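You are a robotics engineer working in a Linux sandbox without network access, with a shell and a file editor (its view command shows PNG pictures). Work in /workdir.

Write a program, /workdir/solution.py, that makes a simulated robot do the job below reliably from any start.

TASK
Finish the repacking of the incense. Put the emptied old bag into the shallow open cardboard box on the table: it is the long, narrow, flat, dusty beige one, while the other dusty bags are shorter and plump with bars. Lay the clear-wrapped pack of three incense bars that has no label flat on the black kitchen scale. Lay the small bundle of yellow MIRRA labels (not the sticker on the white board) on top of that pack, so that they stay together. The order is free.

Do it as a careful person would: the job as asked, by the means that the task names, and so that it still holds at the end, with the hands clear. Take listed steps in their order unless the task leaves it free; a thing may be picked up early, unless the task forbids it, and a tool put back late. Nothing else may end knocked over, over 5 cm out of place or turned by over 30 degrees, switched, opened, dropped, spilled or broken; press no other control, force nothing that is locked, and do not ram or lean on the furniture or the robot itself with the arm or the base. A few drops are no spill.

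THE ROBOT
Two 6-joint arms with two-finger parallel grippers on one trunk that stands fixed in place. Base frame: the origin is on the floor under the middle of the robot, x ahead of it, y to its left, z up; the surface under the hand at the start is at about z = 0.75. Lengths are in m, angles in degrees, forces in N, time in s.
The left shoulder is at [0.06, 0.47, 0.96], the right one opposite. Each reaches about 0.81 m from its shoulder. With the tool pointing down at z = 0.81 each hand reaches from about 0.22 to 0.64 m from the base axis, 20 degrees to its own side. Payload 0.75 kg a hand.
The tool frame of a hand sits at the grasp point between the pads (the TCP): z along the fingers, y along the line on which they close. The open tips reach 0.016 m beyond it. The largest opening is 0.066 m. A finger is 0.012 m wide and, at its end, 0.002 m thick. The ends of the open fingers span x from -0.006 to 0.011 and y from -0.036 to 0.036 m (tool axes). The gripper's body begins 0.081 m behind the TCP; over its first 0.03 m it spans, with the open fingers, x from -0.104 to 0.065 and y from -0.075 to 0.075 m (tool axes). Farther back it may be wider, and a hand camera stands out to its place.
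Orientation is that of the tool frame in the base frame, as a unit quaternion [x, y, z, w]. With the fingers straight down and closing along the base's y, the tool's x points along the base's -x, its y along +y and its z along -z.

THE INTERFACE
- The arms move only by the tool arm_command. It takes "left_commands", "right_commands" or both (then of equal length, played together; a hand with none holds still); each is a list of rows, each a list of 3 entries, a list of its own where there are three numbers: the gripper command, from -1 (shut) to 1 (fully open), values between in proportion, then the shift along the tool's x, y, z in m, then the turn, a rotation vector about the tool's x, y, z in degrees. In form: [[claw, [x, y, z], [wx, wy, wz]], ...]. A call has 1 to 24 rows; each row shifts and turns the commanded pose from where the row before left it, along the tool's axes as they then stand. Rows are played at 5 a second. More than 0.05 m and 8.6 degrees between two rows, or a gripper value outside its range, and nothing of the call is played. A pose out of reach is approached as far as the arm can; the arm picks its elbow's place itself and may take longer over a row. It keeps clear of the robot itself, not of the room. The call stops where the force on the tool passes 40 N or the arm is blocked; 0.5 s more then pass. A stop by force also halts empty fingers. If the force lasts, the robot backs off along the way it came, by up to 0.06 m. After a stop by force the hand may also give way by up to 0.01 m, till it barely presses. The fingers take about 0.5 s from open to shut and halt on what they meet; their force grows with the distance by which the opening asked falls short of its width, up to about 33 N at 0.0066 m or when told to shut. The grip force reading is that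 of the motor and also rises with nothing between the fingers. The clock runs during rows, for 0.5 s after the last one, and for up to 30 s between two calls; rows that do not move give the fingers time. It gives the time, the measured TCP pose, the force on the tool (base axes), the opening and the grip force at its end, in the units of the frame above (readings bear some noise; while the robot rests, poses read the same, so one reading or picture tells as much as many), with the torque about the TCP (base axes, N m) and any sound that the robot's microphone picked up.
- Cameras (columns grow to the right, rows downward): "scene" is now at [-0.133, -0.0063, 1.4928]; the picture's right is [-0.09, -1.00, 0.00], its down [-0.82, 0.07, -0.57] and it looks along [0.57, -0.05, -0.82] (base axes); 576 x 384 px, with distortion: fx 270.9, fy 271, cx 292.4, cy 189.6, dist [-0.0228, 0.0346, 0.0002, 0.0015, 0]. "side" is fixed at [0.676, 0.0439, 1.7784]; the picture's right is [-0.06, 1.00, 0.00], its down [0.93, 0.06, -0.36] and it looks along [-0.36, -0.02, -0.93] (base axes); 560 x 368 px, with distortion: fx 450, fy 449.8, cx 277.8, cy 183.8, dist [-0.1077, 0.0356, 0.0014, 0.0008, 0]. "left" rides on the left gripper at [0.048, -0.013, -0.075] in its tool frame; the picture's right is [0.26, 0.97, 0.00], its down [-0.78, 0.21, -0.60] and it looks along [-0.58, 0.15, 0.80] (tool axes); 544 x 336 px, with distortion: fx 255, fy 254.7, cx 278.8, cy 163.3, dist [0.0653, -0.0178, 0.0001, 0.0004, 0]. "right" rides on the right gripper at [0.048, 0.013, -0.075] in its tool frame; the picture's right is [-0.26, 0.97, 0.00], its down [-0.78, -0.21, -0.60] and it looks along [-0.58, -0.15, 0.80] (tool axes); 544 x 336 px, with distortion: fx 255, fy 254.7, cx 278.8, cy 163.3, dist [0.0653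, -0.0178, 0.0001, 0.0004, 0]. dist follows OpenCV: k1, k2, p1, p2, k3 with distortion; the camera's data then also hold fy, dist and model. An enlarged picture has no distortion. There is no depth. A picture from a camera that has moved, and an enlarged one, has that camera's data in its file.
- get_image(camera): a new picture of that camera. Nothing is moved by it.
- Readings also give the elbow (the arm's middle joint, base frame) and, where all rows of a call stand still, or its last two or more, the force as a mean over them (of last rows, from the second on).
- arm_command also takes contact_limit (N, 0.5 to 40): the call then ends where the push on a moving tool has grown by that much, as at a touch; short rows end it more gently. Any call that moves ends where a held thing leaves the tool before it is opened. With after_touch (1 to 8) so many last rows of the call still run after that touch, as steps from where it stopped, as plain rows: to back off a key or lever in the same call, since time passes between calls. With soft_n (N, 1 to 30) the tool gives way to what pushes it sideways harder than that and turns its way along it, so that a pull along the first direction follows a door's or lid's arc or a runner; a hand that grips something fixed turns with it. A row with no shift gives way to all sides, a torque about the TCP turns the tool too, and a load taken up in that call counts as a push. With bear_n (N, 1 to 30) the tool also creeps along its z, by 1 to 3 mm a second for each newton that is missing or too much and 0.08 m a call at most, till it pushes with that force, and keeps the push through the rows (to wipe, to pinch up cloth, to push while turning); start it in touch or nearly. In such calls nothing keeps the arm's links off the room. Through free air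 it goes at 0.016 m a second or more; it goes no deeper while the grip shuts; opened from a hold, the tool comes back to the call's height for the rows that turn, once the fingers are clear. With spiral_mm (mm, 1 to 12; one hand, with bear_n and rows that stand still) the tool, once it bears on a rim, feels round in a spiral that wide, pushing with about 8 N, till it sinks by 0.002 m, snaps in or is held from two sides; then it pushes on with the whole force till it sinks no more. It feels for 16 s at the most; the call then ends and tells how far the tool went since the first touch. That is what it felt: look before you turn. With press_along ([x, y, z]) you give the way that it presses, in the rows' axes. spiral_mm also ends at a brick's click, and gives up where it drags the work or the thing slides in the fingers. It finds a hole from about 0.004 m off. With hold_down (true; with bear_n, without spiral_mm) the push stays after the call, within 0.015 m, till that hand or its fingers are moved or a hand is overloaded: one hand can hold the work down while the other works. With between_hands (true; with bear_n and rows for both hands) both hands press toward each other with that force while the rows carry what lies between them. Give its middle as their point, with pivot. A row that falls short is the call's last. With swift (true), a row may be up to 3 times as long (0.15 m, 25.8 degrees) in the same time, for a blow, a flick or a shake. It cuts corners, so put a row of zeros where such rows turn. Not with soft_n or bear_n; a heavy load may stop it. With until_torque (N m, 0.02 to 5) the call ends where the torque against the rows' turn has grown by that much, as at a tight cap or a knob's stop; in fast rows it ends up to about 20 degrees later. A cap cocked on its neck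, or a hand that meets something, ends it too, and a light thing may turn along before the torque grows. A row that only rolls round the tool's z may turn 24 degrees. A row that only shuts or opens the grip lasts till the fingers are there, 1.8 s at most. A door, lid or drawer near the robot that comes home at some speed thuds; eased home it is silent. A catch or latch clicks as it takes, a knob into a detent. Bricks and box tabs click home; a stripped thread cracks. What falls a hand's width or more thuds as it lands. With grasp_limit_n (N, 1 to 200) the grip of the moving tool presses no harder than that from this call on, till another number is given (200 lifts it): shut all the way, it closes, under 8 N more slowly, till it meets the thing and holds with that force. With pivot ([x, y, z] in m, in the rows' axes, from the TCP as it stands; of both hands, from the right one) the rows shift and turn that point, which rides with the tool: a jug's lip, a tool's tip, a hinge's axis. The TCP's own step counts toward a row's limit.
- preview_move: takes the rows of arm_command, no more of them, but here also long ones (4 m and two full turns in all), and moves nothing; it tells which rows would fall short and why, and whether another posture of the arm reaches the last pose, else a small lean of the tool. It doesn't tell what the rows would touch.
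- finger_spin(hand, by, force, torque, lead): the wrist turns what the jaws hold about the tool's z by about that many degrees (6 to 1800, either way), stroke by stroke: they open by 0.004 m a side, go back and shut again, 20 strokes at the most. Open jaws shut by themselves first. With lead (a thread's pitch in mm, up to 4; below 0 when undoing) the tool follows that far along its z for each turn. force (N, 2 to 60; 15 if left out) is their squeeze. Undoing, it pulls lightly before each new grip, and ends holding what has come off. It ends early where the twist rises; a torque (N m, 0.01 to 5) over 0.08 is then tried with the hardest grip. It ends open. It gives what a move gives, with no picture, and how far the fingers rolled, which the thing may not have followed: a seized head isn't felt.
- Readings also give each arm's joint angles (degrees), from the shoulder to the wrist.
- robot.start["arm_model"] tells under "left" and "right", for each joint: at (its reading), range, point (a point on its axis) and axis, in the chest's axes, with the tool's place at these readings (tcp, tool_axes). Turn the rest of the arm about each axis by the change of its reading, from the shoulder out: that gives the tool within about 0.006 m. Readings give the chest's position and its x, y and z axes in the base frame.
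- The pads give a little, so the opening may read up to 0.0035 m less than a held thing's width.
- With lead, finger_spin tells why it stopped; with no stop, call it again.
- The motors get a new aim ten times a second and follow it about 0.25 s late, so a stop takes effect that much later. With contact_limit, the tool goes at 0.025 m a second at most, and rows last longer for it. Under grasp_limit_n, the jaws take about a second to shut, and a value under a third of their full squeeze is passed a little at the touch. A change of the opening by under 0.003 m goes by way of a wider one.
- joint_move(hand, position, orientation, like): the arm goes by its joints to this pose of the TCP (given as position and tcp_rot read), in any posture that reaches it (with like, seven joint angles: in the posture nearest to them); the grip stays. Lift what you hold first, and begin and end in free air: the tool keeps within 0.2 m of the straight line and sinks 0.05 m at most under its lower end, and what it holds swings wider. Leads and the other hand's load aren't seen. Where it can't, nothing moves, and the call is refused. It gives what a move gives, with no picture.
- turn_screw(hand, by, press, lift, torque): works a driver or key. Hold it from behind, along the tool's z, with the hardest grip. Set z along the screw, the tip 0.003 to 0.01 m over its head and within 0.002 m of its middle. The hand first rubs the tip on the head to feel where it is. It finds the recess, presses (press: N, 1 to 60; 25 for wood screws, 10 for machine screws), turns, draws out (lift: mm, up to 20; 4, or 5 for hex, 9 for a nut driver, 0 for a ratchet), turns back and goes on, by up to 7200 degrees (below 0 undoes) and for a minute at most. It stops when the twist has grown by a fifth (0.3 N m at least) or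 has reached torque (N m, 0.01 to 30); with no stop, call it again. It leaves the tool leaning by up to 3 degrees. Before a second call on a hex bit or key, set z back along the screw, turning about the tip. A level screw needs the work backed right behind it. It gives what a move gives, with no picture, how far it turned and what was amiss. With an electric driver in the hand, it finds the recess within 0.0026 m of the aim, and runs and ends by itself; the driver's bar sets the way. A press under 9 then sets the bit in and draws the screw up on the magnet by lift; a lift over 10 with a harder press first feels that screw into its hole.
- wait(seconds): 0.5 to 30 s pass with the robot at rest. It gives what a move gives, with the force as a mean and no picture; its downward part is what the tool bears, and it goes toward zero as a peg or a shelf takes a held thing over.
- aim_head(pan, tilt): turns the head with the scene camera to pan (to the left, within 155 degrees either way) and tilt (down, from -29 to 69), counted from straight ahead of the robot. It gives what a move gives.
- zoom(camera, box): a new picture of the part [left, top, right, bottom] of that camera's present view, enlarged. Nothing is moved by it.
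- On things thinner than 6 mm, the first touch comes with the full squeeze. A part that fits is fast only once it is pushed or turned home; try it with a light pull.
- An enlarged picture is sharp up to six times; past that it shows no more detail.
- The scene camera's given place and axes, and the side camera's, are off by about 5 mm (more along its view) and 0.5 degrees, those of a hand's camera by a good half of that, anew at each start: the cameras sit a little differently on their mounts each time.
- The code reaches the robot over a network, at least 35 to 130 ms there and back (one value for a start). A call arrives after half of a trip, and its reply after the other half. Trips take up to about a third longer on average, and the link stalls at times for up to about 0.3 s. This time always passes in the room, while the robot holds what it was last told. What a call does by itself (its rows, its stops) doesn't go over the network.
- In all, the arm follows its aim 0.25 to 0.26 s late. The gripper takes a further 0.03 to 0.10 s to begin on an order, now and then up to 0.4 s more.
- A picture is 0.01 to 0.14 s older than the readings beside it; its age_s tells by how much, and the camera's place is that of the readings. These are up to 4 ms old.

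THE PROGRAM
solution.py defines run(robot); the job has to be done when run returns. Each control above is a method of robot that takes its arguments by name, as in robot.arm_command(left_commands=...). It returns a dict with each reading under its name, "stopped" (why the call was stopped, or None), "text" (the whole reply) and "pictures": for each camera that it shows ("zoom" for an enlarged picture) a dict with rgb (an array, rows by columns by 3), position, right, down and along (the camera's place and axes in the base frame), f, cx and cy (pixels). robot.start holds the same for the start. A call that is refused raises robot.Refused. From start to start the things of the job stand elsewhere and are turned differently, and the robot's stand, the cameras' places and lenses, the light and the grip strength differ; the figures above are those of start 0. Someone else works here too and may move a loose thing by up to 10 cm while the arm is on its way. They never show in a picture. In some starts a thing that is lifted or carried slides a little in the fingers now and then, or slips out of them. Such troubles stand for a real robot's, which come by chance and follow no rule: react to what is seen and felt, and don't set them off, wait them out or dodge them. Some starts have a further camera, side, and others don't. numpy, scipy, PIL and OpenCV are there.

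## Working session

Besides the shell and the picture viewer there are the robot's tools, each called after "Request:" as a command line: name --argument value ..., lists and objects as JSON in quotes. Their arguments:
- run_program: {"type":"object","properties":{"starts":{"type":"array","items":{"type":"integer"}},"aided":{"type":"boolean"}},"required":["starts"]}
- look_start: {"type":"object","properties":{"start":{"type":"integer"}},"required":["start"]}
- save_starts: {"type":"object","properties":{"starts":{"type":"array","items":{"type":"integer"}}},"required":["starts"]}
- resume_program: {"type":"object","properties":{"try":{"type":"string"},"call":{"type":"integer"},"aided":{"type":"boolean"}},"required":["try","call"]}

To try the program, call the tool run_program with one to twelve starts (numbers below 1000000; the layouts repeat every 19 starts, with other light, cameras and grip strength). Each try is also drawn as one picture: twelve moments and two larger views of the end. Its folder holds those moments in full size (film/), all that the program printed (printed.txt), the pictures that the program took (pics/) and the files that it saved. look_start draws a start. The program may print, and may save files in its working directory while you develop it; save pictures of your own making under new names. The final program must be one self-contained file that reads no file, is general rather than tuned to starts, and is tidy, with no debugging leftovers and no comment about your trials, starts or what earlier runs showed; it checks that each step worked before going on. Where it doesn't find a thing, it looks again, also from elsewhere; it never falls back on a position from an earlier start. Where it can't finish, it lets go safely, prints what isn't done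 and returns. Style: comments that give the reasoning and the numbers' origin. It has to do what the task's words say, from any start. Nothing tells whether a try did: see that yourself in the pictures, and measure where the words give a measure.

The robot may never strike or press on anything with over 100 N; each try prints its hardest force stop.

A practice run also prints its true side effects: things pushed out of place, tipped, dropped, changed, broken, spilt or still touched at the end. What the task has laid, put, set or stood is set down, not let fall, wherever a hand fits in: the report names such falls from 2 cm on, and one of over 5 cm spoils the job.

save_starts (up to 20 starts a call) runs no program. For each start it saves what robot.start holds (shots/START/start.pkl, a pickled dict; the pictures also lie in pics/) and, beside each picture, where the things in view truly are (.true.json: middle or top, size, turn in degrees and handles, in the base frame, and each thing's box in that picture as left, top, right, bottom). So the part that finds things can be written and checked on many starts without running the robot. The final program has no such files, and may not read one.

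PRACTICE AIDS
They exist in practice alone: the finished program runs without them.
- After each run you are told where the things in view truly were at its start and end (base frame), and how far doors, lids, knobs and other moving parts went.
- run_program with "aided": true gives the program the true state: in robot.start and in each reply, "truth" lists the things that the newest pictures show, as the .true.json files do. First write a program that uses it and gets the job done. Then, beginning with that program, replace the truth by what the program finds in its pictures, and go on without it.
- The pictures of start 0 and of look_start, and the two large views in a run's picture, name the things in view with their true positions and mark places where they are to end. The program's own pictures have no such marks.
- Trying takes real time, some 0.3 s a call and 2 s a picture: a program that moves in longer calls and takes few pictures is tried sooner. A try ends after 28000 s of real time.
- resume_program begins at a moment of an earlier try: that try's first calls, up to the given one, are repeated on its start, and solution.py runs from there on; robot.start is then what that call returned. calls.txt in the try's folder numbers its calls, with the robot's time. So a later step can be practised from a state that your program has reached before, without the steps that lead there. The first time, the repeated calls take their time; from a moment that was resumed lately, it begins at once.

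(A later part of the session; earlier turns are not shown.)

```bash
cd /workdir; cat > dev/list.py <<'E'
import json,glob,pickle,sys
def truth(s):
    T={}
    for f in glob.glob(f'shots/{s}/pics/*.true.json'):
        for it in json.load(open(f))['things']:
            T[it['name']]=it
    return T
if __name__=='__main__':
  names={}
  for s in (map(int,sys.argv[1:]) if len(sys.argv)>1 else range(19)):
    T=truth(s); names.update(T)
    st=pickle.load(open(f'shots/{s}/start.pkl','rb'))
    def g(n):
        t=T.get(n)
        return (t['centre'][:2],t.get('yaw')) if t else None
    print(s,'side' in st['pictures'],'lab',g('bundle of mirra labels'),'pack',g('unlabelled incense pack'),'bag',g('empty dusty bag'),'box',g('open order box'),'scale',g('kitchen scale'))
  for k,v in names.items(): print({a:b for a,b in v.items() if a not in('box','own_corners')})
E
python3 dev/list.py
python3 - <<'E'
import pickle,cv2,numpy as np
ims=[]
for s in range(19):
    st=pickle.load(open(f'/workdir/shots/{s}/start.pkl','rb'))
    im=st['pictures']['scene']['rgb']
    print(s,im.shape,{k:(v['rgb'].shape,v['f']) for k,v in st['pictures'].items()}, st['pictures']['scene']['position'], st['head pan, tilt'])
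    ims.append(cv2.resize(im,(576,384)))
ims.append(ims[0]*0)
for k in range(0,20,9):
    t=ims[k:k+9]
    while len(t)<9:t.append(ims[0]*0)
    cv2.imwrite(f'/workdir/dev/m{k}.png',np.vstack([np.hstack(t[i*3:i*3+3]) for i in range(3)])[:,:,::-1])
E
```

```text
0 True lab ([0.555, -0.006], 30.0) pack ([0.353, -0.04], 58.0) bag ([0.504, 0.117], None) box ([0.418, 0.276], -89.0) scale ([0.45, -0.25], -90.0)
1 True lab ([0.474, 0.001], 24.0) pack ([0.436, -0.121], 84.0) bag ([0.504, 0.066], None) box ([0.418, 0.226], -89.0) scale ([0.45, -0.3], -90.0)
2 True lab ([0.502, 0.008], -103.0) pack ([0.474, -0.092], -91.0) bag ([0.504, 0.067], None) box ([0.418, 0.226], -89.0) scale ([0.45, -0.3], -90.0)
3 True lab ([0.52, -0.014], -54.0) pack ([0.358, -0.106], 160.0) bag ([0.504, 0.067], None) box ([0.418, 0.226], -89.0) scale ([0.45, -0.3], -90.0)
4 True lab ([0.513, -0.093], 91.0) pack ([0.351, -0.067], 65.0) bag ([0.504, 0.066], None) box ([0.418, 0.226], -89.0) scale ([0.45, -0.3], -90.0)
5 True lab ([0.626, -0.117], -89.0) pack ([0.36, -0.135], 94.0) bag ([0.504, 0.066], None) box ([0.418, 0.226], -89.0) scale ([0.45, -0.3], -90.0)
6 True lab ([0.561, -0.073], -55.0) pack ([0.384, -0.078], 66.0) bag ([0.504, 0.066], None) box ([0.418, 0.226], -89.0) scale ([0.45, -0.3], -90.0)
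7 True lab ([0.545, -0.071], 111.0) pack ([0.403, -0.077], -54.0) bag ([0.504, 0.066], None) box ([0.418, 0.226], -89.0) scale ([0.45, -0.3], -90.0)
8 True lab ([0.46, 0.035], -143.0) pack ([0.417, -0.047], 97.0) bag ([0.504, 0.116], None) box ([0.418, 0.276], -89.0) scale ([0.45, -0.25], -90.0)
9 True lab ([0.622, -0.085], -9.0) pack ([0.375, -0.096], -2.0) bag ([0.504, 0.066], None) box ([0.418, 0.226], -89.0) scale ([0.45, -0.3], -90.0)
10 True lab ([0.544, -0.059], -165.0) pack ([0.394, -0.082], -29.0) bag ([0.504, 0.067], None) box ([0.418, 0.226], -89.0) scale ([0.45, -0.3], -90.0)
11 True lab ([0.457, -0.076], 95.0) pack ([0.404, -0.146], 92.0) bag ([0.504, 0.067], None) box ([0.418, 0.226], -89.0) scale ([0.45, -0.3], -90.0)
12 True lab ([0.617, 0.122], -101.0) pack ([0.379, 0.015], 69.0) bag ([0.554, 0.216], None) box ([0.468, 0.376], -89.0) scale ([0.5, -0.15], -90.0)
13 True lab ([0.59, -0.117], -73.0) pack ([0.361, -0.134], -84.0) bag ([0.504, 0.066], None) box ([0.418, 0.226], -89.0) scale ([0.45, -0.3], -90.0)
14 True lab ([0.584, -0.116], 140.0) pack ([0.45, -0.063], 171.0) bag ([0.504, 0.066], None) box ([0.418, 0.226], -89.0) scale ([0.45, -0.3], -90.0)
15 True lab ([0.638, -0.105], -2.0) pack ([0.454, -0.057], -38.0) bag ([0.554, 0.116], None) box ([0.456, 0.272], -92.0) scale ([0.5, -0.25], -90.0)
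16 True lab ([0.63, -0.118], -166.0) pack ([0.437, -0.093], -106.0) bag ([0.554, 0.066], None) box ([0.468, 0.226], -89.0) scale ([0.5, -0.3], -90.0)
17 True lab ([0.626, -0.227], -9.0) pack ([0.373, -0.108], 0.0) bag ([0.504, 0.066], None) box ([0.418, 0.226], -89.0) scale ([0.45, -0.3], -90.0)
18 True lab ([0.619, -0.182], 106.0) pack ([0.35, -0.104], 110.0) bag ([0.504, 0.067], None) box ([0.418, 0.226], -89.0) scale ([0.45, -0.3], -90.0)
{'name': 'empty dusty bag', 'centre': [0.504, 0.067, 0.756], 'corners': [[0.654, 0.057, 0.753], [0.65, 0.104, 0.753], [0.351, 0.073, 0.752], [0.356, 0.031, 0.752]], 'top_z': 0.765}
{'name': 'order box', 'top': [0.418, 0.226, 0.756], 'size': [0.206, 0.246], 'yaw': -89.0}
{'name': 'unlabelled incense pack', 'centre': [0.35, -0.104, 0.756], 'size': [0.049, 0.166, 0.012], 'yaw': 110.0, 'tilt': 0, 'foot_top_z': [0.75, 0.762]}
{'name': 'kitchen scale pan', 'top': [0.468, -0.3, 0.768], 'size': [0.146, 0.14], 'yaw': -90.0}
{'name': 'bundle of mirra labels', 'centre': [0.619, -0.182, 0.755], 'size': [0.034, 0.048, 0.011], 'yaw': 106.0, 'tilt': 0, 'foot_top_z': [0.75, 0.761]}
{'name': 'open order box', 'centre': [0.418, 0.226, 0.787], 'size': [0.22, 0.26, 0.07], 'yaw': -89.0, 'tilt': 1, 'foot_top_z': [0.75, 0.825]}
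{'name': 'label slip', 'centre': [0.479, 0.065, 0.751], 'corners': [[0.504, 0.057, 0.751], [0.502, 0.078, 0.751], [0.455, 0.074, 0.751], [0.456, 0.053, 0.751]], 'top_z': 0.751, 'lies_open': 1.0}
{'name': 'kitchen scale tare button', 'centre': [0.364, -0.355, 0.769], 'handles': [[0.364, -0.355, 0.771]], 'moves': 'slides', 'axis': [0.0, 0.0, -1.0], 'now': -0.0, 'shut_open': [0.0, 0.002]}
{'name': 'kitchen scale', 'centre': [0.45, -0.3, 0.759], 'size': [0.17, 0.22, 0.018], 'yaw': -90.0, 'tilt': 0, 'foot_top_z': [0.75, 0.768]}
{'name': 'packing tape roll', 'centre': [0.387, -0.471, 0.774], 'size': [0.095, 0.094, 0.048], 'yaw': -90.0, 'tilt': 0, 'foot_top_z': [0.75, 0.798]}
{'name': 'sealed bundle of cellophane bags', 'centre': [0.404, 0.421, 0.752], 'corners': [[0.547, 0.387, 0.753], [0.294, 0.518, 0.753], [0.261, 0.456, 0.753], [0.514, 0.325, 0.752]], 'top_z': 0.753, 'lies_open': 1.0}
{'name': 'new cellophane bag', 'centre': [0.399, 0.427, 0.755], 'corners': [[0.528, 0.403, 0.755], [0.293, 0.513, 0.755], [0.265, 0.454, 0.755], [0.5, 0.344, 0.755]], 'top_z': 0.756}
{'name': 'pino incense bar', 'centre': [0.695, 0.04, 0.756], 'size': [0.015, 0.165, 0.012], 'yaw': -82.0, 'tilt': 0, 'foot_top_z': [0.75, 0.762]}
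{'name': 'dusty pino bag', 'centre': [0.705, 0.049, 0.757], 'corners': [[0.81, 0.035, 0.751], [0.803, 0.091, 0.752], [0.598, 0.054, 0.756], [0.606, 0.016, 0.757]], 'top_z': 0.768}
{'name': 'crumpled empty bag', 'centre': [0.459, 0.482, 0.757], 'corners': [[0.544, 0.492, 0.758], [0.375, 0.511, 0.753], [0.37, 0.474, 0.756], [0.539, 0.451, 0.756]], 'top_z': 0.766}
{'name': 'dark brown glass tumbler', 'centre': [0.66, 0.425, 0.825], 'size': [0.076, 0.074, 0.125], 'yaw': -90.0, 'tilt': 0, 'foot_top_z': [0.762, 0.887]}
{'name': 'tape strip', 'centre': [0.3, 0.086, 0.75], 'size': [0.016, 0.024, 0.0], 'yaw': -96.0, 'tilt': 0, 'foot_top_z': [0.75, 0.751]}
{'name': 'wide copal incense bar', 'centre': [0.743, -0.224, 0.756], 'size': [0.018, 0.165, 0.011], 'yaw': -83.0, 'tilt': 0, 'foot_top_z': [0.75, 0.761]}
0 (384, 576, 3) {'scene': ((384, 576, 3), 270.9), 'right': ((336, 544, 3), 255.0), 'left': ((336, 544, 3), 255.0), 'side': ((368, 560, 3), 450.0)} [-0.133  -0.0063  1.4928] [-4.9, 54.9]
1 (384, 576, 3) {'scene': ((384, 576, 3), 253.0), 'right': ((336, 544, 3), 255.0), 'left': ((336, 544, 3), 255.0), 'side': ((368, 560, 3), 394.7)} [-0.133  -0.0057  1.4929] [-4.4, 54.9]
2 (384, 576, 3) {'scene': ((384, 576, 3), 282.7), 'right': ((336, 544, 3), 255.0), 'left': ((336, 544, 3), 255.0), 'side': ((368, 560, 3), 417.2)} [-0.1233  0.0106  1.5074] [7.2, 44.4]
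3 (384, 576, 3) {'scene': ((384, 576, 3), 275.0), 'right': ((336, 544, 3), 255.0), 'left': ((336, 544, 3), 255.0), 'side': ((368, 560, 3), 431.0)} [-1.3770e-01 -2.0000e-04  1.4832e+00] [-0.1, 60.5]
4 (384, 576, 3) {'scene': ((384, 576, 3), 236.8), 'right': ((336, 544, 3), 255.0), 'left': ((336, 544, 3), 255.0), 'side': ((368, 560, 3), 450.0)} [-0.1271 -0.0086  1.501 ] [-6.1, 48.9]
5 (384, 576, 3) {'scene': ((384, 576, 3), 276.0), 'right': ((336, 544, 3), 255.0), 'left': ((336, 544, 3), 255.0), 'side': ((368, 560, 3), 450.0)} [-1.3550e-01 -4.0000e-04  1.4897e+00] [-0.4, 57.4]
6 (384, 576, 3) {'scene': ((384, 576, 3), 242.0), 'right': ((336, 544, 3), 255.0), 'left': ((336, 544, 3), 255.0), 'side': ((368, 560, 3), 450.0)} [-0.1433 -0.0133  1.4832] [-11.8, 62.7]
7 (384, 576, 3) {'scene': ((384, 576, 3), 243.9), 'right': ((336, 544, 3), 255.0), 'left': ((336, 544, 3), 255.0), 'side': ((368, 560, 3), 450.0)} [-0.1307 -0.0037  1.4955] [-2.7, 52.9]
8 (384, 576, 3) {'scene': ((384, 576, 3), 300.9), 'right': ((336, 544, 3), 255.0), 'left': ((336, 544, 3), 255.0), 'side': ((368, 560, 3), 450.0)} [-0.1254 -0.0017  1.503 ] [-1.3, 47.5]
9 (384, 576, 3) {'scene': ((384, 576, 3), 280.5), 'right': ((336, 544, 3), 255.0), 'left': ((336, 544, 3), 255.0), 'side': ((368, 560, 3), 329.0)} [-0.133   0.005   1.4927] [3.8, 55.0]
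10 (384, 576, 3) {'scene': ((384, 576, 3), 233.4), 'right': ((336, 544, 3), 255.0), 'left': ((336, 544, 3), 255.0), 'side': ((368, 560, 3), 442.1)} [-0.1203  0.0064  1.5125] [4.2, 41.0]
11 (384, 576, 3) {'scene': ((384, 576, 3), 288.6), 'right': ((336, 544, 3), 255.0), 'left': ((336, 544, 3), 255.0), 'side': ((368, 560, 3), 450.0)} [-1.3830e-01 -1.0000e-04  1.4868e+00] [-0.1, 59.8]
12 (384, 576, 3) {'scene': ((384, 576, 3), 232.7), 'right': ((336, 544, 3), 255.0), 'left': ((336, 544, 3), 255.0), 'side': ((368, 560, 3), 428.8)} [-0.1312  0.0207  1.4985] [15.2, 50.7]
13 (384, 576, 3) {'scene': ((384, 576, 3), 279.4), 'right': ((336, 544, 3), 255.0), 'left': ((336, 544, 3), 255.0), 'side': ((368, 560, 3), 450.0)} [-0.1336 -0.0135  1.4933] [-10.5, 54.5]
14 (384, 576, 3) {'scene': ((384, 576, 3), 243.1), 'right': ((336, 544, 3), 255.0), 'left': ((336, 544, 3), 255.0), 'side': ((368, 560, 3), 450.0)} [-0.1199  0.0083  1.5136] [5.5, 40.3]
15 (384, 576, 3) {'scene': ((384, 576, 3), 240.1), 'right': ((336, 544, 3), 255.0), 'left': ((336, 544, 3), 255.0), 'side': ((368, 560, 3), 450.0)} [-1.3280e-01 -9.0000e-04  1.4928e+00] [-0.7, 54.9]
16 (384, 576, 3) {'scene': ((384, 576, 3), 222.9), 'right': ((336, 544, 3), 255.0), 'left': ((336, 544, 3), 255.0), 'side': ((368, 560, 3), 366.4)} [-0.1312  0.019   1.4978] [14.1, 51.2]
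17 (384, 576, 3) {'scene': ((384, 576, 3), 237.2), 'right': ((336, 544, 3), 255.0), 'left': ((336, 544, 3), 255.0), 'side': ((368, 560, 3), 450.0)} [-0.1382 -0.0187  1.4895] [-15.2, 57.6]
18 (384, 576, 3) {'scene': ((384, 576, 3), 263.3), 'right': ((336, 544, 3), 255.0), 'left': ((336, 544, 3), 255.0), 'side': ((368, 560, 3), 450.0)} [-0.1385  0.0046  1.4868] [3.8, 59.8]
```

View /workdir/dev/m0.png

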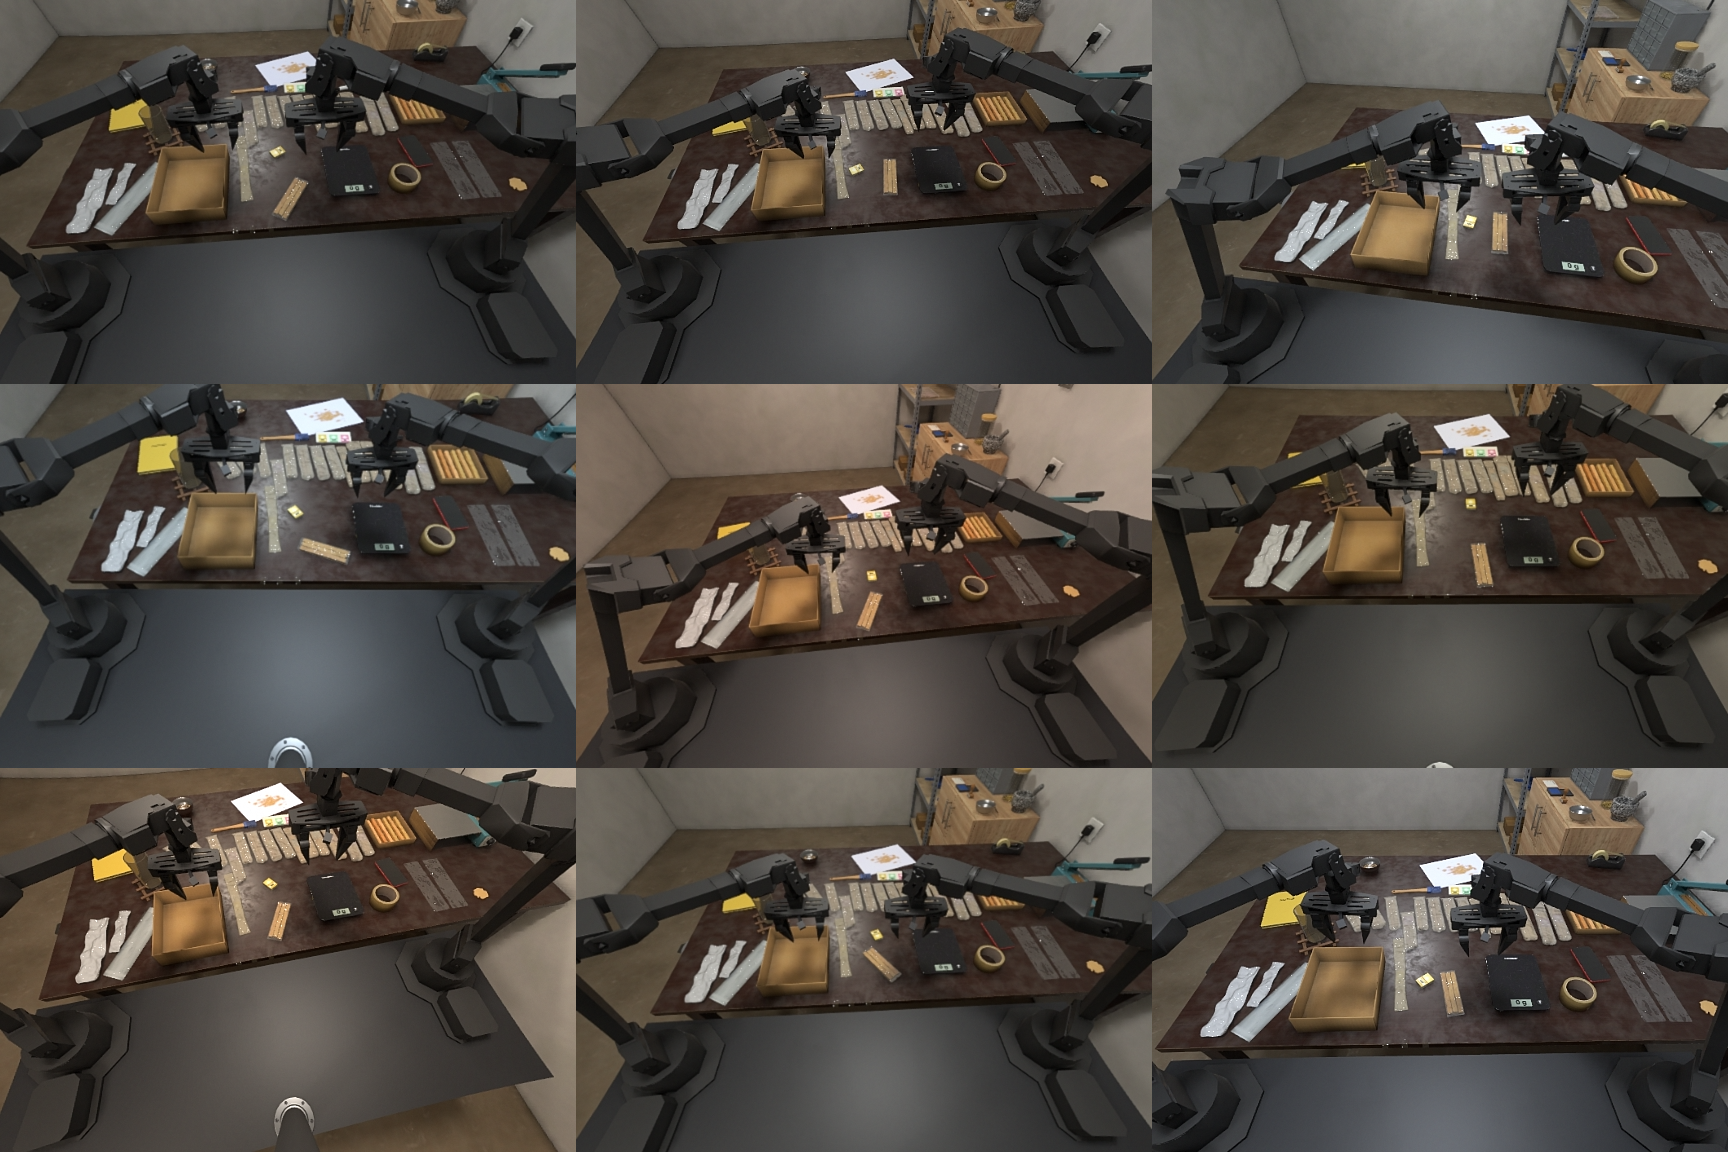

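```bash
cd /workdir; cat > solution.py <<'E'
import numpy as np, time
from scipy.spatial.transform import Rotation as Ro
def show(r,h):
    print(h,r['time'],r[h+'_position'],r[h+'_tcp_rot'],r[h+'_contact_force'],r[h+'_joint angles'],r['stopped'],list(r.get('pictures',{})))
def run(robot):
    print([m for m in dir(robot) if not m.startswith('__')])
    r=robot.start
    print([t['name'] for t in r['truth']] if isinstance(r['truth'],list) else r['truth'])
    # out of the way
    r=robot.arm_command(left_commands=[[1,[0.005,0.035,-0.01],[0,0,0]]]*8,right_commands=[[1,[0.0,-0.035,-0.01],[0,0,0]]]*8)
    print(r['text'])
    print(r.keys())
    for i in range(3):
        r=robot.arm_command(left_commands=[[1,[0,0,0],[0,0,0]]],right_commands=[[1,[0,0,0],[0,0,0]]])
        show(r,'left');show(r,'right')
    r=robot.aim_head(pan=0,tilt=48)
    print(r['text'])
    r=robot.get_image(camera='scene')
    print(r['text'])
    r=robot.zoom(camera='scene',box=[160,110,420,280])
    print(r['text'])
    print({k:(v if k!='rgb' else v.shape) for k,v in r['pictures']['zoom'].items()})
    r=robot.zoom(camera='scene',box=[200,130,330,260])
    print({k:(v if k!='rgb' else v.shape) for k,v in r['pictures']['zoom'].items()})
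    r=robot.zoom(camera='scene',box=[220,170,316,234])
    print({k:(v if k!='rgb' else v.shape) for k,v in r['pictures']['zoom'].items()})
    r=robot.zoom(camera='side',box=[240,200,360,360])
    print({k:(v if k!='rgb' else v.shape) for k,v in r['pictures']['zoom'].items()})
    r=robot.preview_move(left_commands=[[1,[-0.1,-0.25,0.25],[0,0,0]]])
    print(r)
    r=robot.arm_command(left_commands=[[1,[-0.015,-0.035,0.025],[0,0,0]]]*9)
    show(r,'left')
    r=robot.get_image(camera='left')
    r=robot.zoom(camera='left',box=[160,20,420,220])
    r=robot.wait(seconds=0.5)
    print(r['text'])
E
```

```text
(no output)
```

Request:
run_program --starts '[0]' --aided true

```text
start 0: the program ran to its end; ended at 10 s after 15 calls; force stops 0; side effects: none; picture: runs/002_start0/film.png
truly, at the start (base frame, m): empty dusty bag middle [0.504, 0.117, 0.756]; order box top [0.418, 0.276, 0.756], turned -89.0 degrees; unlabelled incense pack middle [0.353, -0.04, 0.756], turned 58.0 degrees; kitchen scale pan top [0.468, -0.25, 0.768], turned -90.0 degrees; bundle of mirra labels middle [0.555, -0.006, 0.755], turned 30.0 degrees; open order box middle [0.418, 0.276, 0.787], turned -89.0 degrees; label slip middle [0.479, 0.115, 0.751], its own corners [[0.455, 0.124, 0.751], [0.456, 0.103, 0.751], [0.504, 0.107, 0.751], [0.502, 0.128, 0.751]], 100% lying open; kitchen scale tare button middle [0.364, -0.305, 0.769], slid to -0.0 (shut 0.0, open 0.002); kitchen scale middle [0.45, -0.25, 0.759], turned -90.0 degrees; packing tape roll middle [0.387, -0.421, 0.774], turned -90.0 degrees
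truly, at the end (base frame, m): empty dusty bag middle [0.504, 0.117, 0.756]; order box top [0.418, 0.276, 0.756], turned -89.0 degrees; unlabelled incense pack middle [0.353, -0.04, 0.756], turned 58.0 degrees; kitchen scale pan top [0.468, -0.25, 0.768], turned -90.0 degrees; bundle of mirra labels middle [0.555, -0.006, 0.755], turned 30.0 degrees; label slip middle [0.479, 0.115, 0.751], its own corners [[0.455, 0.124, 0.751], [0.456, 0.103, 0.751], [0.504, 0.107, 0.751], [0.502, 0.128, 0.751]], 100% lying open; open order box middle [0.418, 0.276, 0.787], turned -89.0 degrees; pino incense bar middle [0.69, 0.105, 0.756], turned -82.0 degrees; pino incense bar middle [0.695, 0.09, 0.756], turned -82.0 degrees; dusty pino bag middle [0.705, 0.099, 0.757]; pino label slip middle [0.744, 0.104, 0.762], its own corners [[0.718, 0.118, 0.763], [0.722, 0.084, 0.763], [0.77, 0.09, 0.762], [0.765, 0.124, 0.763]], 100% lying open; kitchen scale middle [0.45, -0.25, 0.759], turned -90.0 degrees; packing tape roll middle [0.387, -0.421, 0.774], turned -90.0 degrees; sealed bundle of cellophane bags middle [0.404, 0.471, 0.752], its own corners [[0.294, 0.568, 0.753], [0.261, 0.506, 0.753], [0.514, 0.375, 0.752], [0.547, 0.437, 0.753]], 100% lying open; kitchen scale tare button middle [0.364, -0.305, 0.769], slid to -0.0 (shut 0.0, open 0.002); rosa incense bar middle [0.787, 0.064, 0.756], turned -84.0 degrees
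truly, parts that move: kitchen scale tare button slides from 0 (shut) to 2 (open) mm: -0 at the start, -0 to -0 on the way, -0 at the end
0.75, 0.761]}, {'name': 'new cellophane bag', 'centre': [0.399, 0.477, 0.755], 'corners': [[0.528, 0.453, 0.755], [0.293, 0.563, 0.755], [0.265, 0.504, 0.755], [0.5, 0.394, 0.755]], 'top_z': 0.756}, {'name': 'sealed bundle of cellophane bags', 'centre': [0.404, 0.471, 0.752], 'corners': [[0.547, 0.437, 0.753], [0.294, 0.568, 0.753], [0.261, 0.506, 0.753], [0.514, 0.375, 0.752]], 'top_z': 0.753, 'own_corners': [[0.294, 0.568, 0.753], [0.261, 0.506, 0.753], [0.514, 0.375, 0.752], [0.547, 0.437, 0.753]], 'lies_open': 1.0}, {'name': 'packing tape roll', 'centre': [0.387, -0.421, 0.774], 'size': [0.095, 0.094, 0.048], 'yaw': -90.0, 'tilt': 0, 'foot_top_z': [0.75, 0.798]}, {'name': 'open order box', 'centre': [0.418, 0.276, 0.787], 'size': [0.22, 0.26, 0.07], 'yaw': -89.0, 'tilt': 1, 'foot_top_z': [0.75, 0.825]}, {'name': 'kitchen scale tare button', 'centre': [0.364, -0.305, 0.769], 'handles': [[0.364, -0.305, 0.771]], 'moves': 'slides', 'axis': [0.0, 0.0, -1.0], 'now': -0.0, 'shut_open': [0.0, 0.002]}, {'name': 'crumpled empty bag', 'centre': [0.398, 0.603, 0.762], 'corners': [[0.514, 0.567, 0.765], [0.517, 0.628, 0.768], [0.277, 0.638, 0.757], [0.275, 0.575, 0.768]], 'top_z': 0.775}, {'name': 'crumpled empty bag', 'centre': [0.459, 0.532, 0.757], 'corners': [[0.544, 0.542, 0.758], [0.375, 0.561, 0.753], [0.37, 0.524, 0.756], [0.539, 0.502, 0.756]], 'top_z': 0.766}, {'name': 'kitchen scale', 'centre': [0.45, -0.25, 0.759], 'size': [0.17, 0.22, 0.018], 'yaw': -90.0, 'tilt': 0, 'foot_top_z': [0.75, 0.768]}], 'pictures': {}}
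left 8.9 [0.4174, 0.1085, 0.8982] [0.002, 1.0, 0.004, -0.003] [-14.3, 13.7, -3.1] [45.4, 34.8, 0.0, 69.6, -0.1, 76.3, 45.2] None []
time: 10.3
left_position: [0.4188, 0.1073, 0.8976]
left_tcp_rot: [0.002, 1.0, 0.004, -0.003]
left_contact_force: [-13.9, 14.2, -1.6]
left_mean force: [-14.53, 15.41, -2.3]
left_torque: [-0.25, -0.27, -0.05]
left_finger_gap: 0.066
left_grasp_force: 0.1
left_joint angles: [45.4, 35.1, 0.0, 69.2, -0.1, 76.3, 45.2]
left_elbow: [0.2142, 0.313, 1.1708]
right_position: [0.2753, -0.3781, 1.1499]
right_tcp_rot: [0.0, 1.0, -0.002, -0.008]
right_contact_force: [6.0, 3.6, 2.1]
right_mean force: [7.05, 3.84, 2.77]
right_torque: [0.09, -0.28, -0.05]
right_finger_gap: 0.0659
right_grasp_force: 0.0
right_joint angles: [23.0, -20.6, 0.0, 93.5, 0.2, 108.0, 23.0]
right_elbow: [0.0141, -0.4893, 1.2628]
chest position: [-0.0001, -0.0, 0.9601]
chest axes: [[1.0, 0.0, 0.0], [0.0, 1.0, 0.0], [0.0, 0.0, 1.0]]
head pan, tilt: [0.0, 48.1]
```

```bash
cd /workdir; ls runs/002_start0 runs/002_start0/*/; cut -c1-700 runs/002_start0/printed.txt; cat runs/002_start0/calls.txt | cut -c1-200
```

```text
runs/002_start0:
calls.txt
film
film.png
pics
printed.txt
solution.py

runs/002_start0/film/:
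00_0s.png
01_0s.png
02_6s.png
03_6s.png
04_6s.png
05_6s.png
06_6s.png
07_6s.png
08_6s.png
09_6s.png
10_10s.png
11_10s.png

runs/002_start0/pics/:
000_left.json
000_left.png
000_right.json
000_right.png
000_scene.json
000_scene.png
000_side.json
000_side.png
007_scene.json
007_scene.png
008_zoom.json
008_zoom.png
009_zoom.json
009_zoom.png
010_zoom.json
010_zoom.png
011_zoom.json
011_zoom.png
014_left.json
014_left.png
015_zoom.json
015_zoom.png
['Refused', '_answer', '_n', 'start']
['empty dusty bag', 'order box', 'unlabelled incense pack', 'kitchen scale pan', 'bundle of mirra labels', 'open order box', 'label slip', 'kitchen scale tare button', 'kitchen scale', 'packing tape roll']
time: 2.2
left_position: [0.2882, 0.4159, 1.1217]
left_tcp_rot: [0.001, 1.0, -0.001, -0.004]
left_contact_force: [10.8, -3.3, 6.6]
left_torque: [-0.18, -0.31, 0.05]
left_finger_gap: 0.066
left_grasp_force: 0.2
left_joint angles: [13.2, -22.1, 0.0, 100.3, 0.2, 102.2, 13.0]
left_elbow: [0.0057, 0.4852, 1.2582]
right_position: [0.2764, -0.3762, 1.1495]
right_tcp_rot: [-0.002, 1.0, -0.002, -0.007]
right_contact_force: [7.7, 4.0, 3.6]
right_torque: [0.16, -0.46, -0.03]
right_finger_gap: 0.0659
right_grasp_force: 0.0
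right_joint angles: [23.3, -20.3, 0.0, 93.4, 0.1, 107.8, 23.2]
right_elbow: [0.0163, -0.4901, 1.2612]
left joints allow a turn about the tool's z of: [180.0, -160.0]
right joints allow a turn about the tool's z of: [150.0, -190.0]
chest position: [-0.0001, -0.0, 0.9601]
chest axes: [[1.0, 0.0, 0.0], [0.0, 1.0, 0.0], [0.0, 0.0, 1.0]]
head pan, tilt: [-4.9, 54.9]
dict_keys(['stopped', 'text', 'time', 'left_position', 'left_tcp_rot', 'left_contact_force', 'left_torque', 'left_finger_gap', 'left_grasp_force', 'left_joint angles', 'left_elbow', 'right_position', 'right_tcp_rot', 'right_contact_force', 'right_torque', 'right_finger_gap', 'right_grasp_force', 'right_joint angles', 'right_elbow', "left joints allow a turn about the tool's z of", "right joints allow a turn about the tool's z of", 'chest position', 'chest axes', 'head pan, tilt', 'truth', 'pictures'])
left 3.0 [0.2882, 0.4174, 1.1216] [0.0, 1.0, -0.001, -0.004] [9.7, -3.4, 5.8] [12.8, -22.1, 0.0, 100.4, 0.2, 102.2, 12.7] None []
right 3.0 [0.2761, -0.3774, 1.1501] [0.0, 1.0, -0.002, -0.007] [8.3, 4.6, 5.2] [23.0, -20.4, 0.0, 93.4, 0.1, 107.9, 23.0] None []
left 3.8 [0.2881, 0.4175, 1.1214] [0.0, 1.0, -0.001, -0.004] [9.0, -3.2, 6.4] [12.8, -22.1, 0.0, 100.4, 0.2, 102.2, 12.7] None []
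right 3.8 [0.276, -0.3775, 1.1501] [0.0, 1.0, -0.002, -0.007] [8.3, 5.0, 4.4] [23.0, -20.4, 0.0, 93.4, 0.1, 107.9, 23.0] None []
left 4.7 [0.2879, 0.4175, 1.1213] [0.0, 1.0, -0.001, -0.005] [9.5, -3.2, 6.3] [12.8, -22.1, 0.0, 100.5, 0.2, 102.2, 12.7] None []
right 4.7 [0.2759, -0.3776, 1.1501] [0.0, 1.0, -0.002, -0.007] [8.2, 4.7, 4.2] [23.0, -20.4, 0.0, 93.4, 0.1, 107.9, 23.0] None []
time: 5.8
left_position: [0.2878, 0.4176, 1.1212]
left_tcp_rot: [0.0, 1.0, -0.001, -0.005]
left_contact_force: [7.7, -3.1, 4.4]
left_torque: [-0.09, -0.28, 0.03]
left_finger_gap: 0.066
left_grasp_force: 0.0
left_joint angles: [12.7, -22.2, 0.0, 100.5, 0.2, 102.3, 12.7]
left_elbow: [0.004, 0.4836, 1.2594]
right_position: [0.2757, -0.3777, 1.1501]
right_tcp_rot: [0.0, 1.0, -0.002, -0.008]
right_contact_force: [8.7, 5.4, 3.3]
right_torque: [0.07, -0.37, -0.06]
right_finger_gap: 0.0659
right_grasp_force: 0.0
right_joint angles: [23.0, -20.5, 0.0, 93.5, 0.2, 107.9, 23.0]
right_elbow: [0.0152, -0.4884, 1.2637]
chest position: [-0.0001, -0.0, 0.9601]
chest axes: [[1.0, 0.0, 0.0], [0.0, 1.0, 0.0], [0.0, 0.0, 1.0]]
head pan, tilt: [0.0, 48.1]
taken
2.21 times; it has an f, cx and cy of its own
{'position': array([-0.1259, -0.    ,  1.5021]), 'right': array([-7.e-04, -1.e+00,  0.e+00]), 'down': array([-7.441e-01,  5.000e-04, -6.681e-01]), 'along': array([ 6.681e-01, -5.000e-04, -7.441e-01]), 'f': 597.8, 'cx': 294.0, 'cy': 180.0, 'age_s': 0.066, 'rgb': (384, 576, 3)}
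{'position': array([-0.1259, -0.    ,  1.5021]), 'right': array([-7.e-04, -1.e+00,  0.e+00]), 'down': array([-7.441e-01,  5.000e-04, -6.681e-01]), 'along': array([ 6.681e-01, -5.000e-04, -7.441e-01]), 'f': 797.4, 'cx': 369.3, 'cy': 176.1, 'age_s': 0.067, 'rgb': (384, 576, 3)}
{'position': array([-0.1259, -0.    ,  1.5021]), 'right': array([-7.e-04, -1.e+00,  0.e+00]), 'down': array([-7.441e-01,  5.000e-04, -6.681e-01]), 'along': array([ 6.681e-01, -5.000e-04, -7.441e-01]), 'f': 1620.6, 'cx': 434.6, 'cy': 117.6, 'age_s': 0.087, 'rgb': (384, 576, 3)}
{'position': array([0.676 , 0.0439, 1.7784]), 'right': array([-0.0633,  0.998 ,  0.    ]), 'down': array([ 0.9302,  0.059 , -0.3624]), 'along': array([-0.3616, -0.023 , -0.932 ]), 'f': 1017.9, 'cx': 228.7, 'cy': -36.9, 'age_s': 0.083, 'rgb': (369, 560, 3)}
{'stopped': None, 'text': 'every row is in reach', 'every row is in reach': '', 'truth': [{'name': 'empty dusty bag', 'centre': [0.504, 0.117, 0.756], 'corners': [[0.654, 0.107, 0.753], [0.65, 0.154, 0.753], [0.351, 0.123, 0.752], [0.356, 0.081, 0.752]], 'top_z': 0.765}, {'name': 'order box', 'top': [0.418, 0.276, 0.756], 'size': [0.206, 0.246], 'yaw': -89.0}, {'name': 'unlabelled incense pack', 'centre': [0.353, -0.04, 0.756], 'size': [0.049, 0.166, 0.012], 'yaw': 58.0, 'tilt': 0, 'foot_top_z': [0.75, 0.762]}, {'name': 'kitchen scale pan', 'top': [0.468, -0.25, 0.768], 'size': [0.146, 0.14], 'yaw': -90.0}, {'name': 'bundle of mirra labels', 'centre': [0.555, -0.006, 0.755], 'size': [0.034, 
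left 8.9 [0.4174, 0.1085, 0.8982] [0.002, 1.0, 0.004, -0.003] [-14.3, 13.7, -3.1] [45.4, 34.8, 0.0, 69.6, -0.1, 76.3, 45.2] None []
time: 10.3
left_position: [0.4188, 0.1073, 0.8976]
left_tcp_rot: [0.002, 1.0, 0.004, -0.003]
left_contact_force: [-13.9, 14.2, -1.6]
left_mean force: [-14.53, 15.41, -2.3]
left_torque: [-0.25, -0.27, -0.05]
left_finger_gap: 0.066
left_grasp_force: 0.1
left_joint angles: [45.4, 35.1, 0.0, 69.2, -0.1, 76.3, 45.2]
left_elbow: [0.2142, 0.313, 1.1708]
right_position: [0.2753, -0.3781, 1.1499]
right_tcp_rot: [0.0, 1.0, -0.002, -0.008]
right_contact_force: [6.0, 3.6, 2.1]
right_mean force: [7.05, 3.84, 2.77]
right_torque: [0.09, -0.28, -0.05]
right_finger_gap: 0.0659
right_grasp_force: 0.0
right_joint angles: [23.0, -20.6, 0.0, 93.5, 0.2, 108.0, 23.0]
right_elbow: [0.0141, -0.4893, 1.2628]
chest position: [-0.0001, -0.0, 0.9601]
chest axes: [[1.0, 0.0, 0.0], [0.0, 1.0, 0.0], [0.0, 0.0, 1.0]]
head pan, tilt: [0.0, 48.1]
1 2.2 s arm_command
2 3.0 s arm_command
3 3.8 s arm_command
4 4.7 s arm_command
5 5.8 s aim_head
6 6.0 s get_image
7 6.1 s zoom
8 6.2 s zoom
9 6.3 s zoom
10 6.4 s zoom
11 6.5 s preview_move
12 8.9 s arm_command
13 9.0 s get_image
14 9.2 s zoom
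15 10.3 s wait
```

View /workdir/runs/002_start0/pics/008_zoom.png

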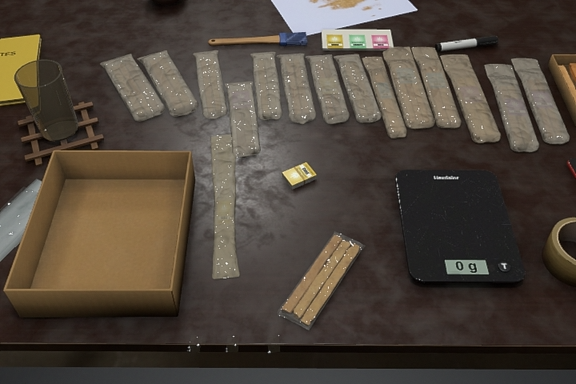

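View /workdir/runs/002_start0/pics/010_zoom.png

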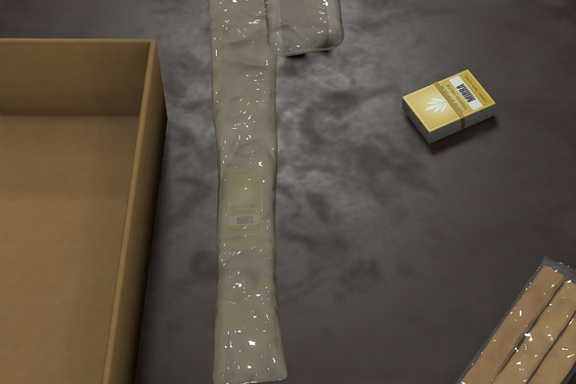

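View /workdir/runs/002_start0/pics/011_zoom.png

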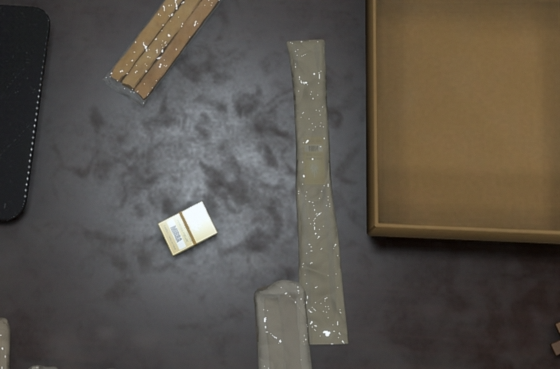

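View /workdir/runs/002_start0/pics/014_left.png

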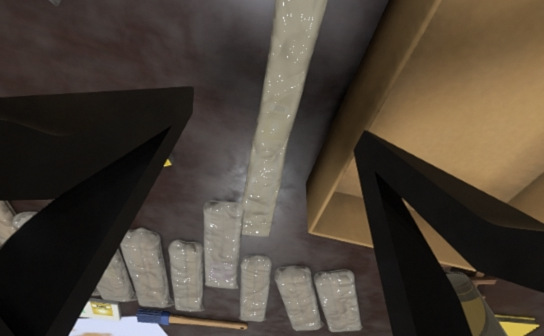

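View /workdir/runs/002_start0/pics/015_zoom.png

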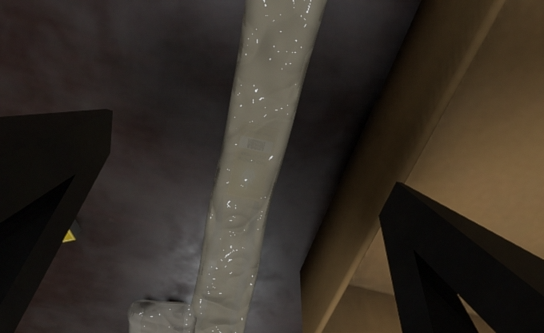

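View /workdir/runs/002_start0/film.png

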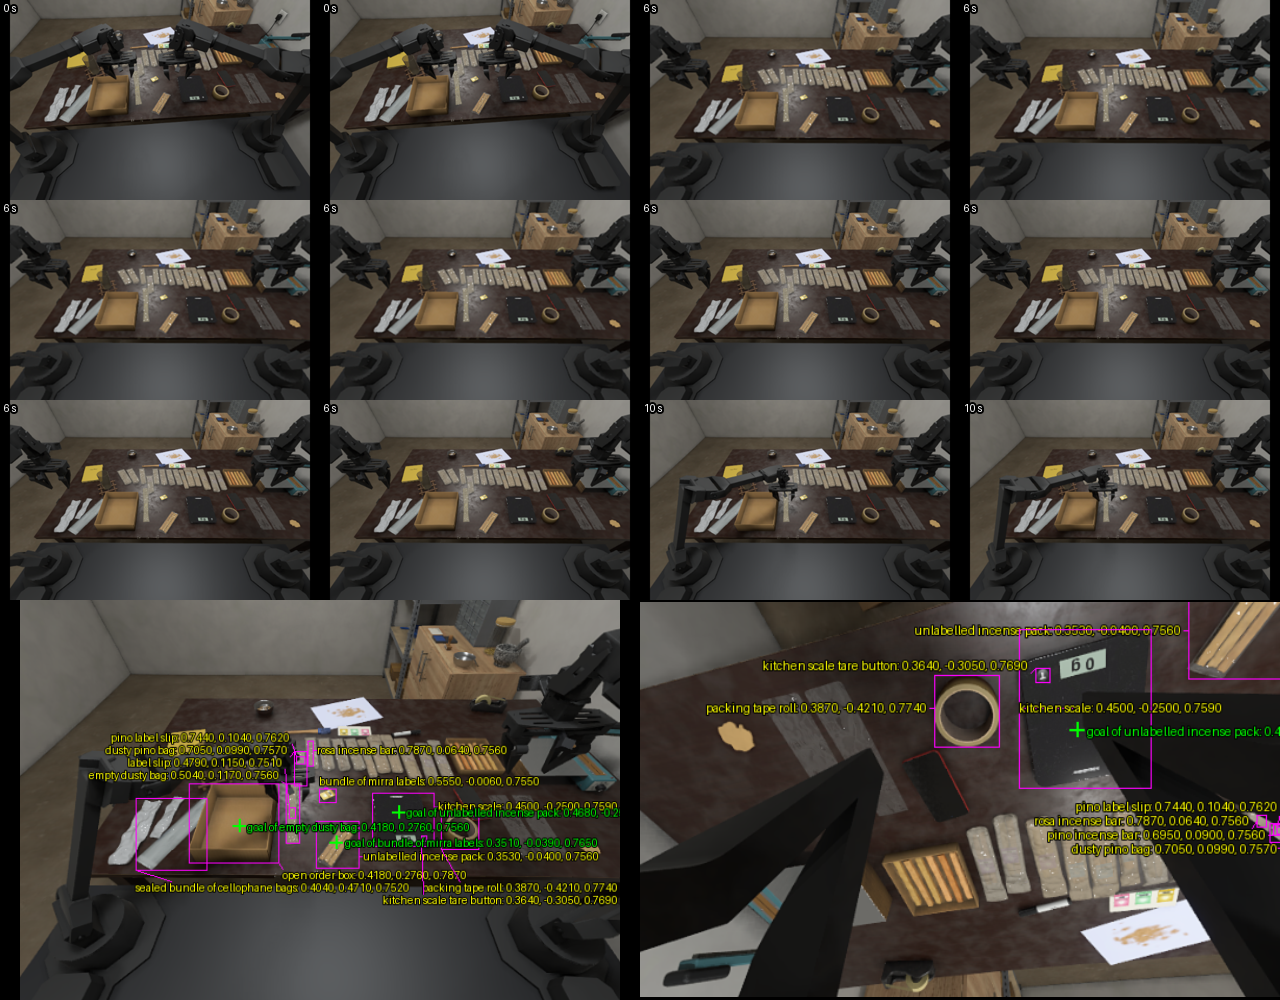

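```bash
cd /workdir; cat > dev/lib0.py <<'E'
import numpy as np, time, json, pickle
from scipy.spatial.transform import Rotation as Ro
np.set_printoptions(precision=4,suppress=True,linewidth=200)
def rot(heading,tilt=0.):
    h=np.radians(heading);a=np.radians(tilt)
    y=np.array([-np.sin(h),np.cos(h),0]);z=np.array([np.sin(a)*np.cos(h),np.sin(a)*np.sin(h),-np.cos(a)])
    return np.c_[np.cross(y,z),y,z]
class Arm:
    def __init__(s,robot,h):
        s.robot=robot;s.h=h;s.take(robot.start);s.cp=s.p.copy();s.cR=s.R.copy();s.grip=min(1,s.gap/0.033-1)
        if s.gap<0.055 and robot.start[h+'_grasp_force']>3: s.grip=-1
    def take(s,r):
        s.r=r;s.p=np.array(r[s.h+'_position']);s.R=Ro.from_quat(r[s.h+'_tcp_rot']).as_matrix();s.gap=r[s.h+'_finger_gap'];s.F=np.array(r[s.h+'_contact_force'])
    def rows(s,p,R,step=0.04,turn=7,n=None):
        rv=Ro.from_matrix(s.cR.T@R).as_rotvec(degrees=True)
        if n is None:n=int(max(1,np.ceil(np.linalg.norm(p-s.cp)/step),np.ceil(np.linalg.norm(rv)/turn)))
        out=[];d=(p-s.cp)/n;dR=Ro.from_rotvec(rv/n,degrees=True).as_matrix()
        for i in range(n):
            out.append([float(s.grip),(s.cR.T@d).tolist(),(rv/n).tolist()]);s.cp=s.cp+d;s.cR=s.cR@dR
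        return out
    def send(s,rows,tag='',**kw):
        for i in range(0,len(rows),24):
            r=s.robot.arm_command(**{s.h+'_commands':rows[i:i+24]},**kw);s.take(r)
            if r['stopped']:break
        print(f"{tag:10s} t={r['time']} p={s.p} err={(s.p-s.cp)*1000} rerr={Ro.from_matrix(s.R@s.cR.T).as_rotvec(degrees=True).round(1)} F={s.F} gap={s.gap} gf={r[s.h+'_grasp_force']} stop={r['stopped']}",[l for l in r['text'].split('\n') if not l.startswith(('time','left','right','chest','head'))])
        return r
    def go(s,p,R=None,step=0.04,turn=7,n=None,tag='go',**kw):
        return s.send(s.rows(np.array(p,float),s.cR if R is None else R,step,turn,n),tag,**kw)
    def jaw(s,g,n=1,**kw):
        s.grip=g;return s.send([[float(g),[0,0,0],[0,0,0]]]*n,'jaw',**kw)
    def sync(s): s.cp=s.p.copy()
def T(r,name):
    for t in r['truth']:
        if t['name']==name:return t
def proj(pic,P):
    d=np.array(P)-pic['position'];z=d@pic['along']
    return np.array([pic['cx']+pic['f']*(d@pic['right'])/z,pic['cy']+pic['f']*(d@pic['down'])/z])
def zoom_at(robot,cam,pic,P,k):
    u,v=proj(pic,P);H,W=pic['rgb'].shape[:2];w=W/k/2;h=H/k/2
    u=np.clip(u,w,W-w);v=np.clip(v,h,H-h)
    return robot.zoom(camera=cam,box=[int(u-w),int(v-h),int(u+w),int(v+h)])
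E
cat > dev/e1.py <<'E'
def run(robot):
    L=Arm(robot,'left');Rr=Arm(robot,'right')
    Rr.go([0.28,-0.4,1.1],rot(0))
    robot.aim_head(pan=10,tilt=50)
    sc=robot.get_image(camera='scene')['pictures']['scene'];sd=robot.start['pictures']['side']
    b=T(robot.start,'empty dusty bag');c=np.array(b['centre']);box=np.array(T(robot.start,'order box')['top'])
    c[1]-=0.002
    hd=4
    L.grip=0.75
    L.go([c[0],c[1],0.88],rot(hd,5))
    robot.get_image(camera='left')
    L.go([c[0],c[1],0.80],step=0.02)
    robot.get_image(camera='left')
    zoom_at(robot,'scene',sc,c+[0,0,0.05],4)
    L.go([c[0],c[1],0.785],step=0.005)
    for i in range(14):
        L.go(L.cp-[0,0,0.002],tag='step')
        if L.p[2]-L.cp[2]>0.007:break
    robot.get_image(camera='left')
    L.go(L.cp+[0,0,0.004])
    L.jaw(-1,4)
    robot.get_image(camera='left')
    zoom_at(robot,'scene',sc,c+[0,0,0.05],4)
    for i in range(3):
        L.go(L.cp+[0,0,0.05],step=0.015)
        r=zoom_at(robot,'scene',sc,c+[0,0,0.08],3);print(T(r,'empty dusty bag'),T(r,'label slip'))
    robot.get_image(camera='left')
    L.go([box[0],box[1],0.95],rot(-40,0),step=0.02)
    r=zoom_at(robot,'scene',sc,box+[0,0,0.08],3);print(T(r,'empty dusty bag'),T(r,'label slip'))
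    for z in (0.88,0.83,0.78):
        L.go([box[0],box[1],z],step=0.015)
        r=zoom_at(robot,'scene',sc,box+[0,0,0.08],3);print(T(r,'empty dusty bag'),T(r,'label slip'))
    L.jaw(0.3,3)
    L.go([box[0],box[1],0.95],step=0.025)
    L.go([0.28,0.45,1.1],rot(0))
    r=zoom_at(robot,'scene',sc,box,4);print(T(r,'empty dusty bag'),T(r,'label slip'))
    r=zoom_at(robot,'side',sd,box,2.5)
E
cat dev/lib0.py dev/e1.py > solution.py
cat > dev/sheet.py <<'E'
import sys,glob,cv2,numpy as np,os
def sheet(files,out,cols=3,w=576):
    ims=[]
    for f in files:
        im=cv2.imread(f);h=int(w*2/3);k=min(w/im.shape[1],h/im.shape[0])
        im=cv2.resize(im,None,fx=k,fy=k,interpolation=cv2.INTER_AREA);c=np.zeros((h,w,3),np.uint8);c[:im.shape[0],:im.shape[1]]=im[:h,:w]
        cv2.putText(c,'/'.join(f.split('/')[-3::2]),(3,14),0,0.45,(0,255,255),1);ims.append(c)
    while len(ims)%cols:ims.append(ims[0]*0)
    cv2.imwrite(out,np.vstack([np.hstack(ims[i:i+cols]) for i in range(0,len(ims),cols)]))
if __name__=='__main__':
    cols=int(sys.argv[1]);w=int(sys.argv[2]);sheet(sys.argv[3:],'/workdir/dev/sheet.png',cols,w)
E
```

```text
(no output)
```

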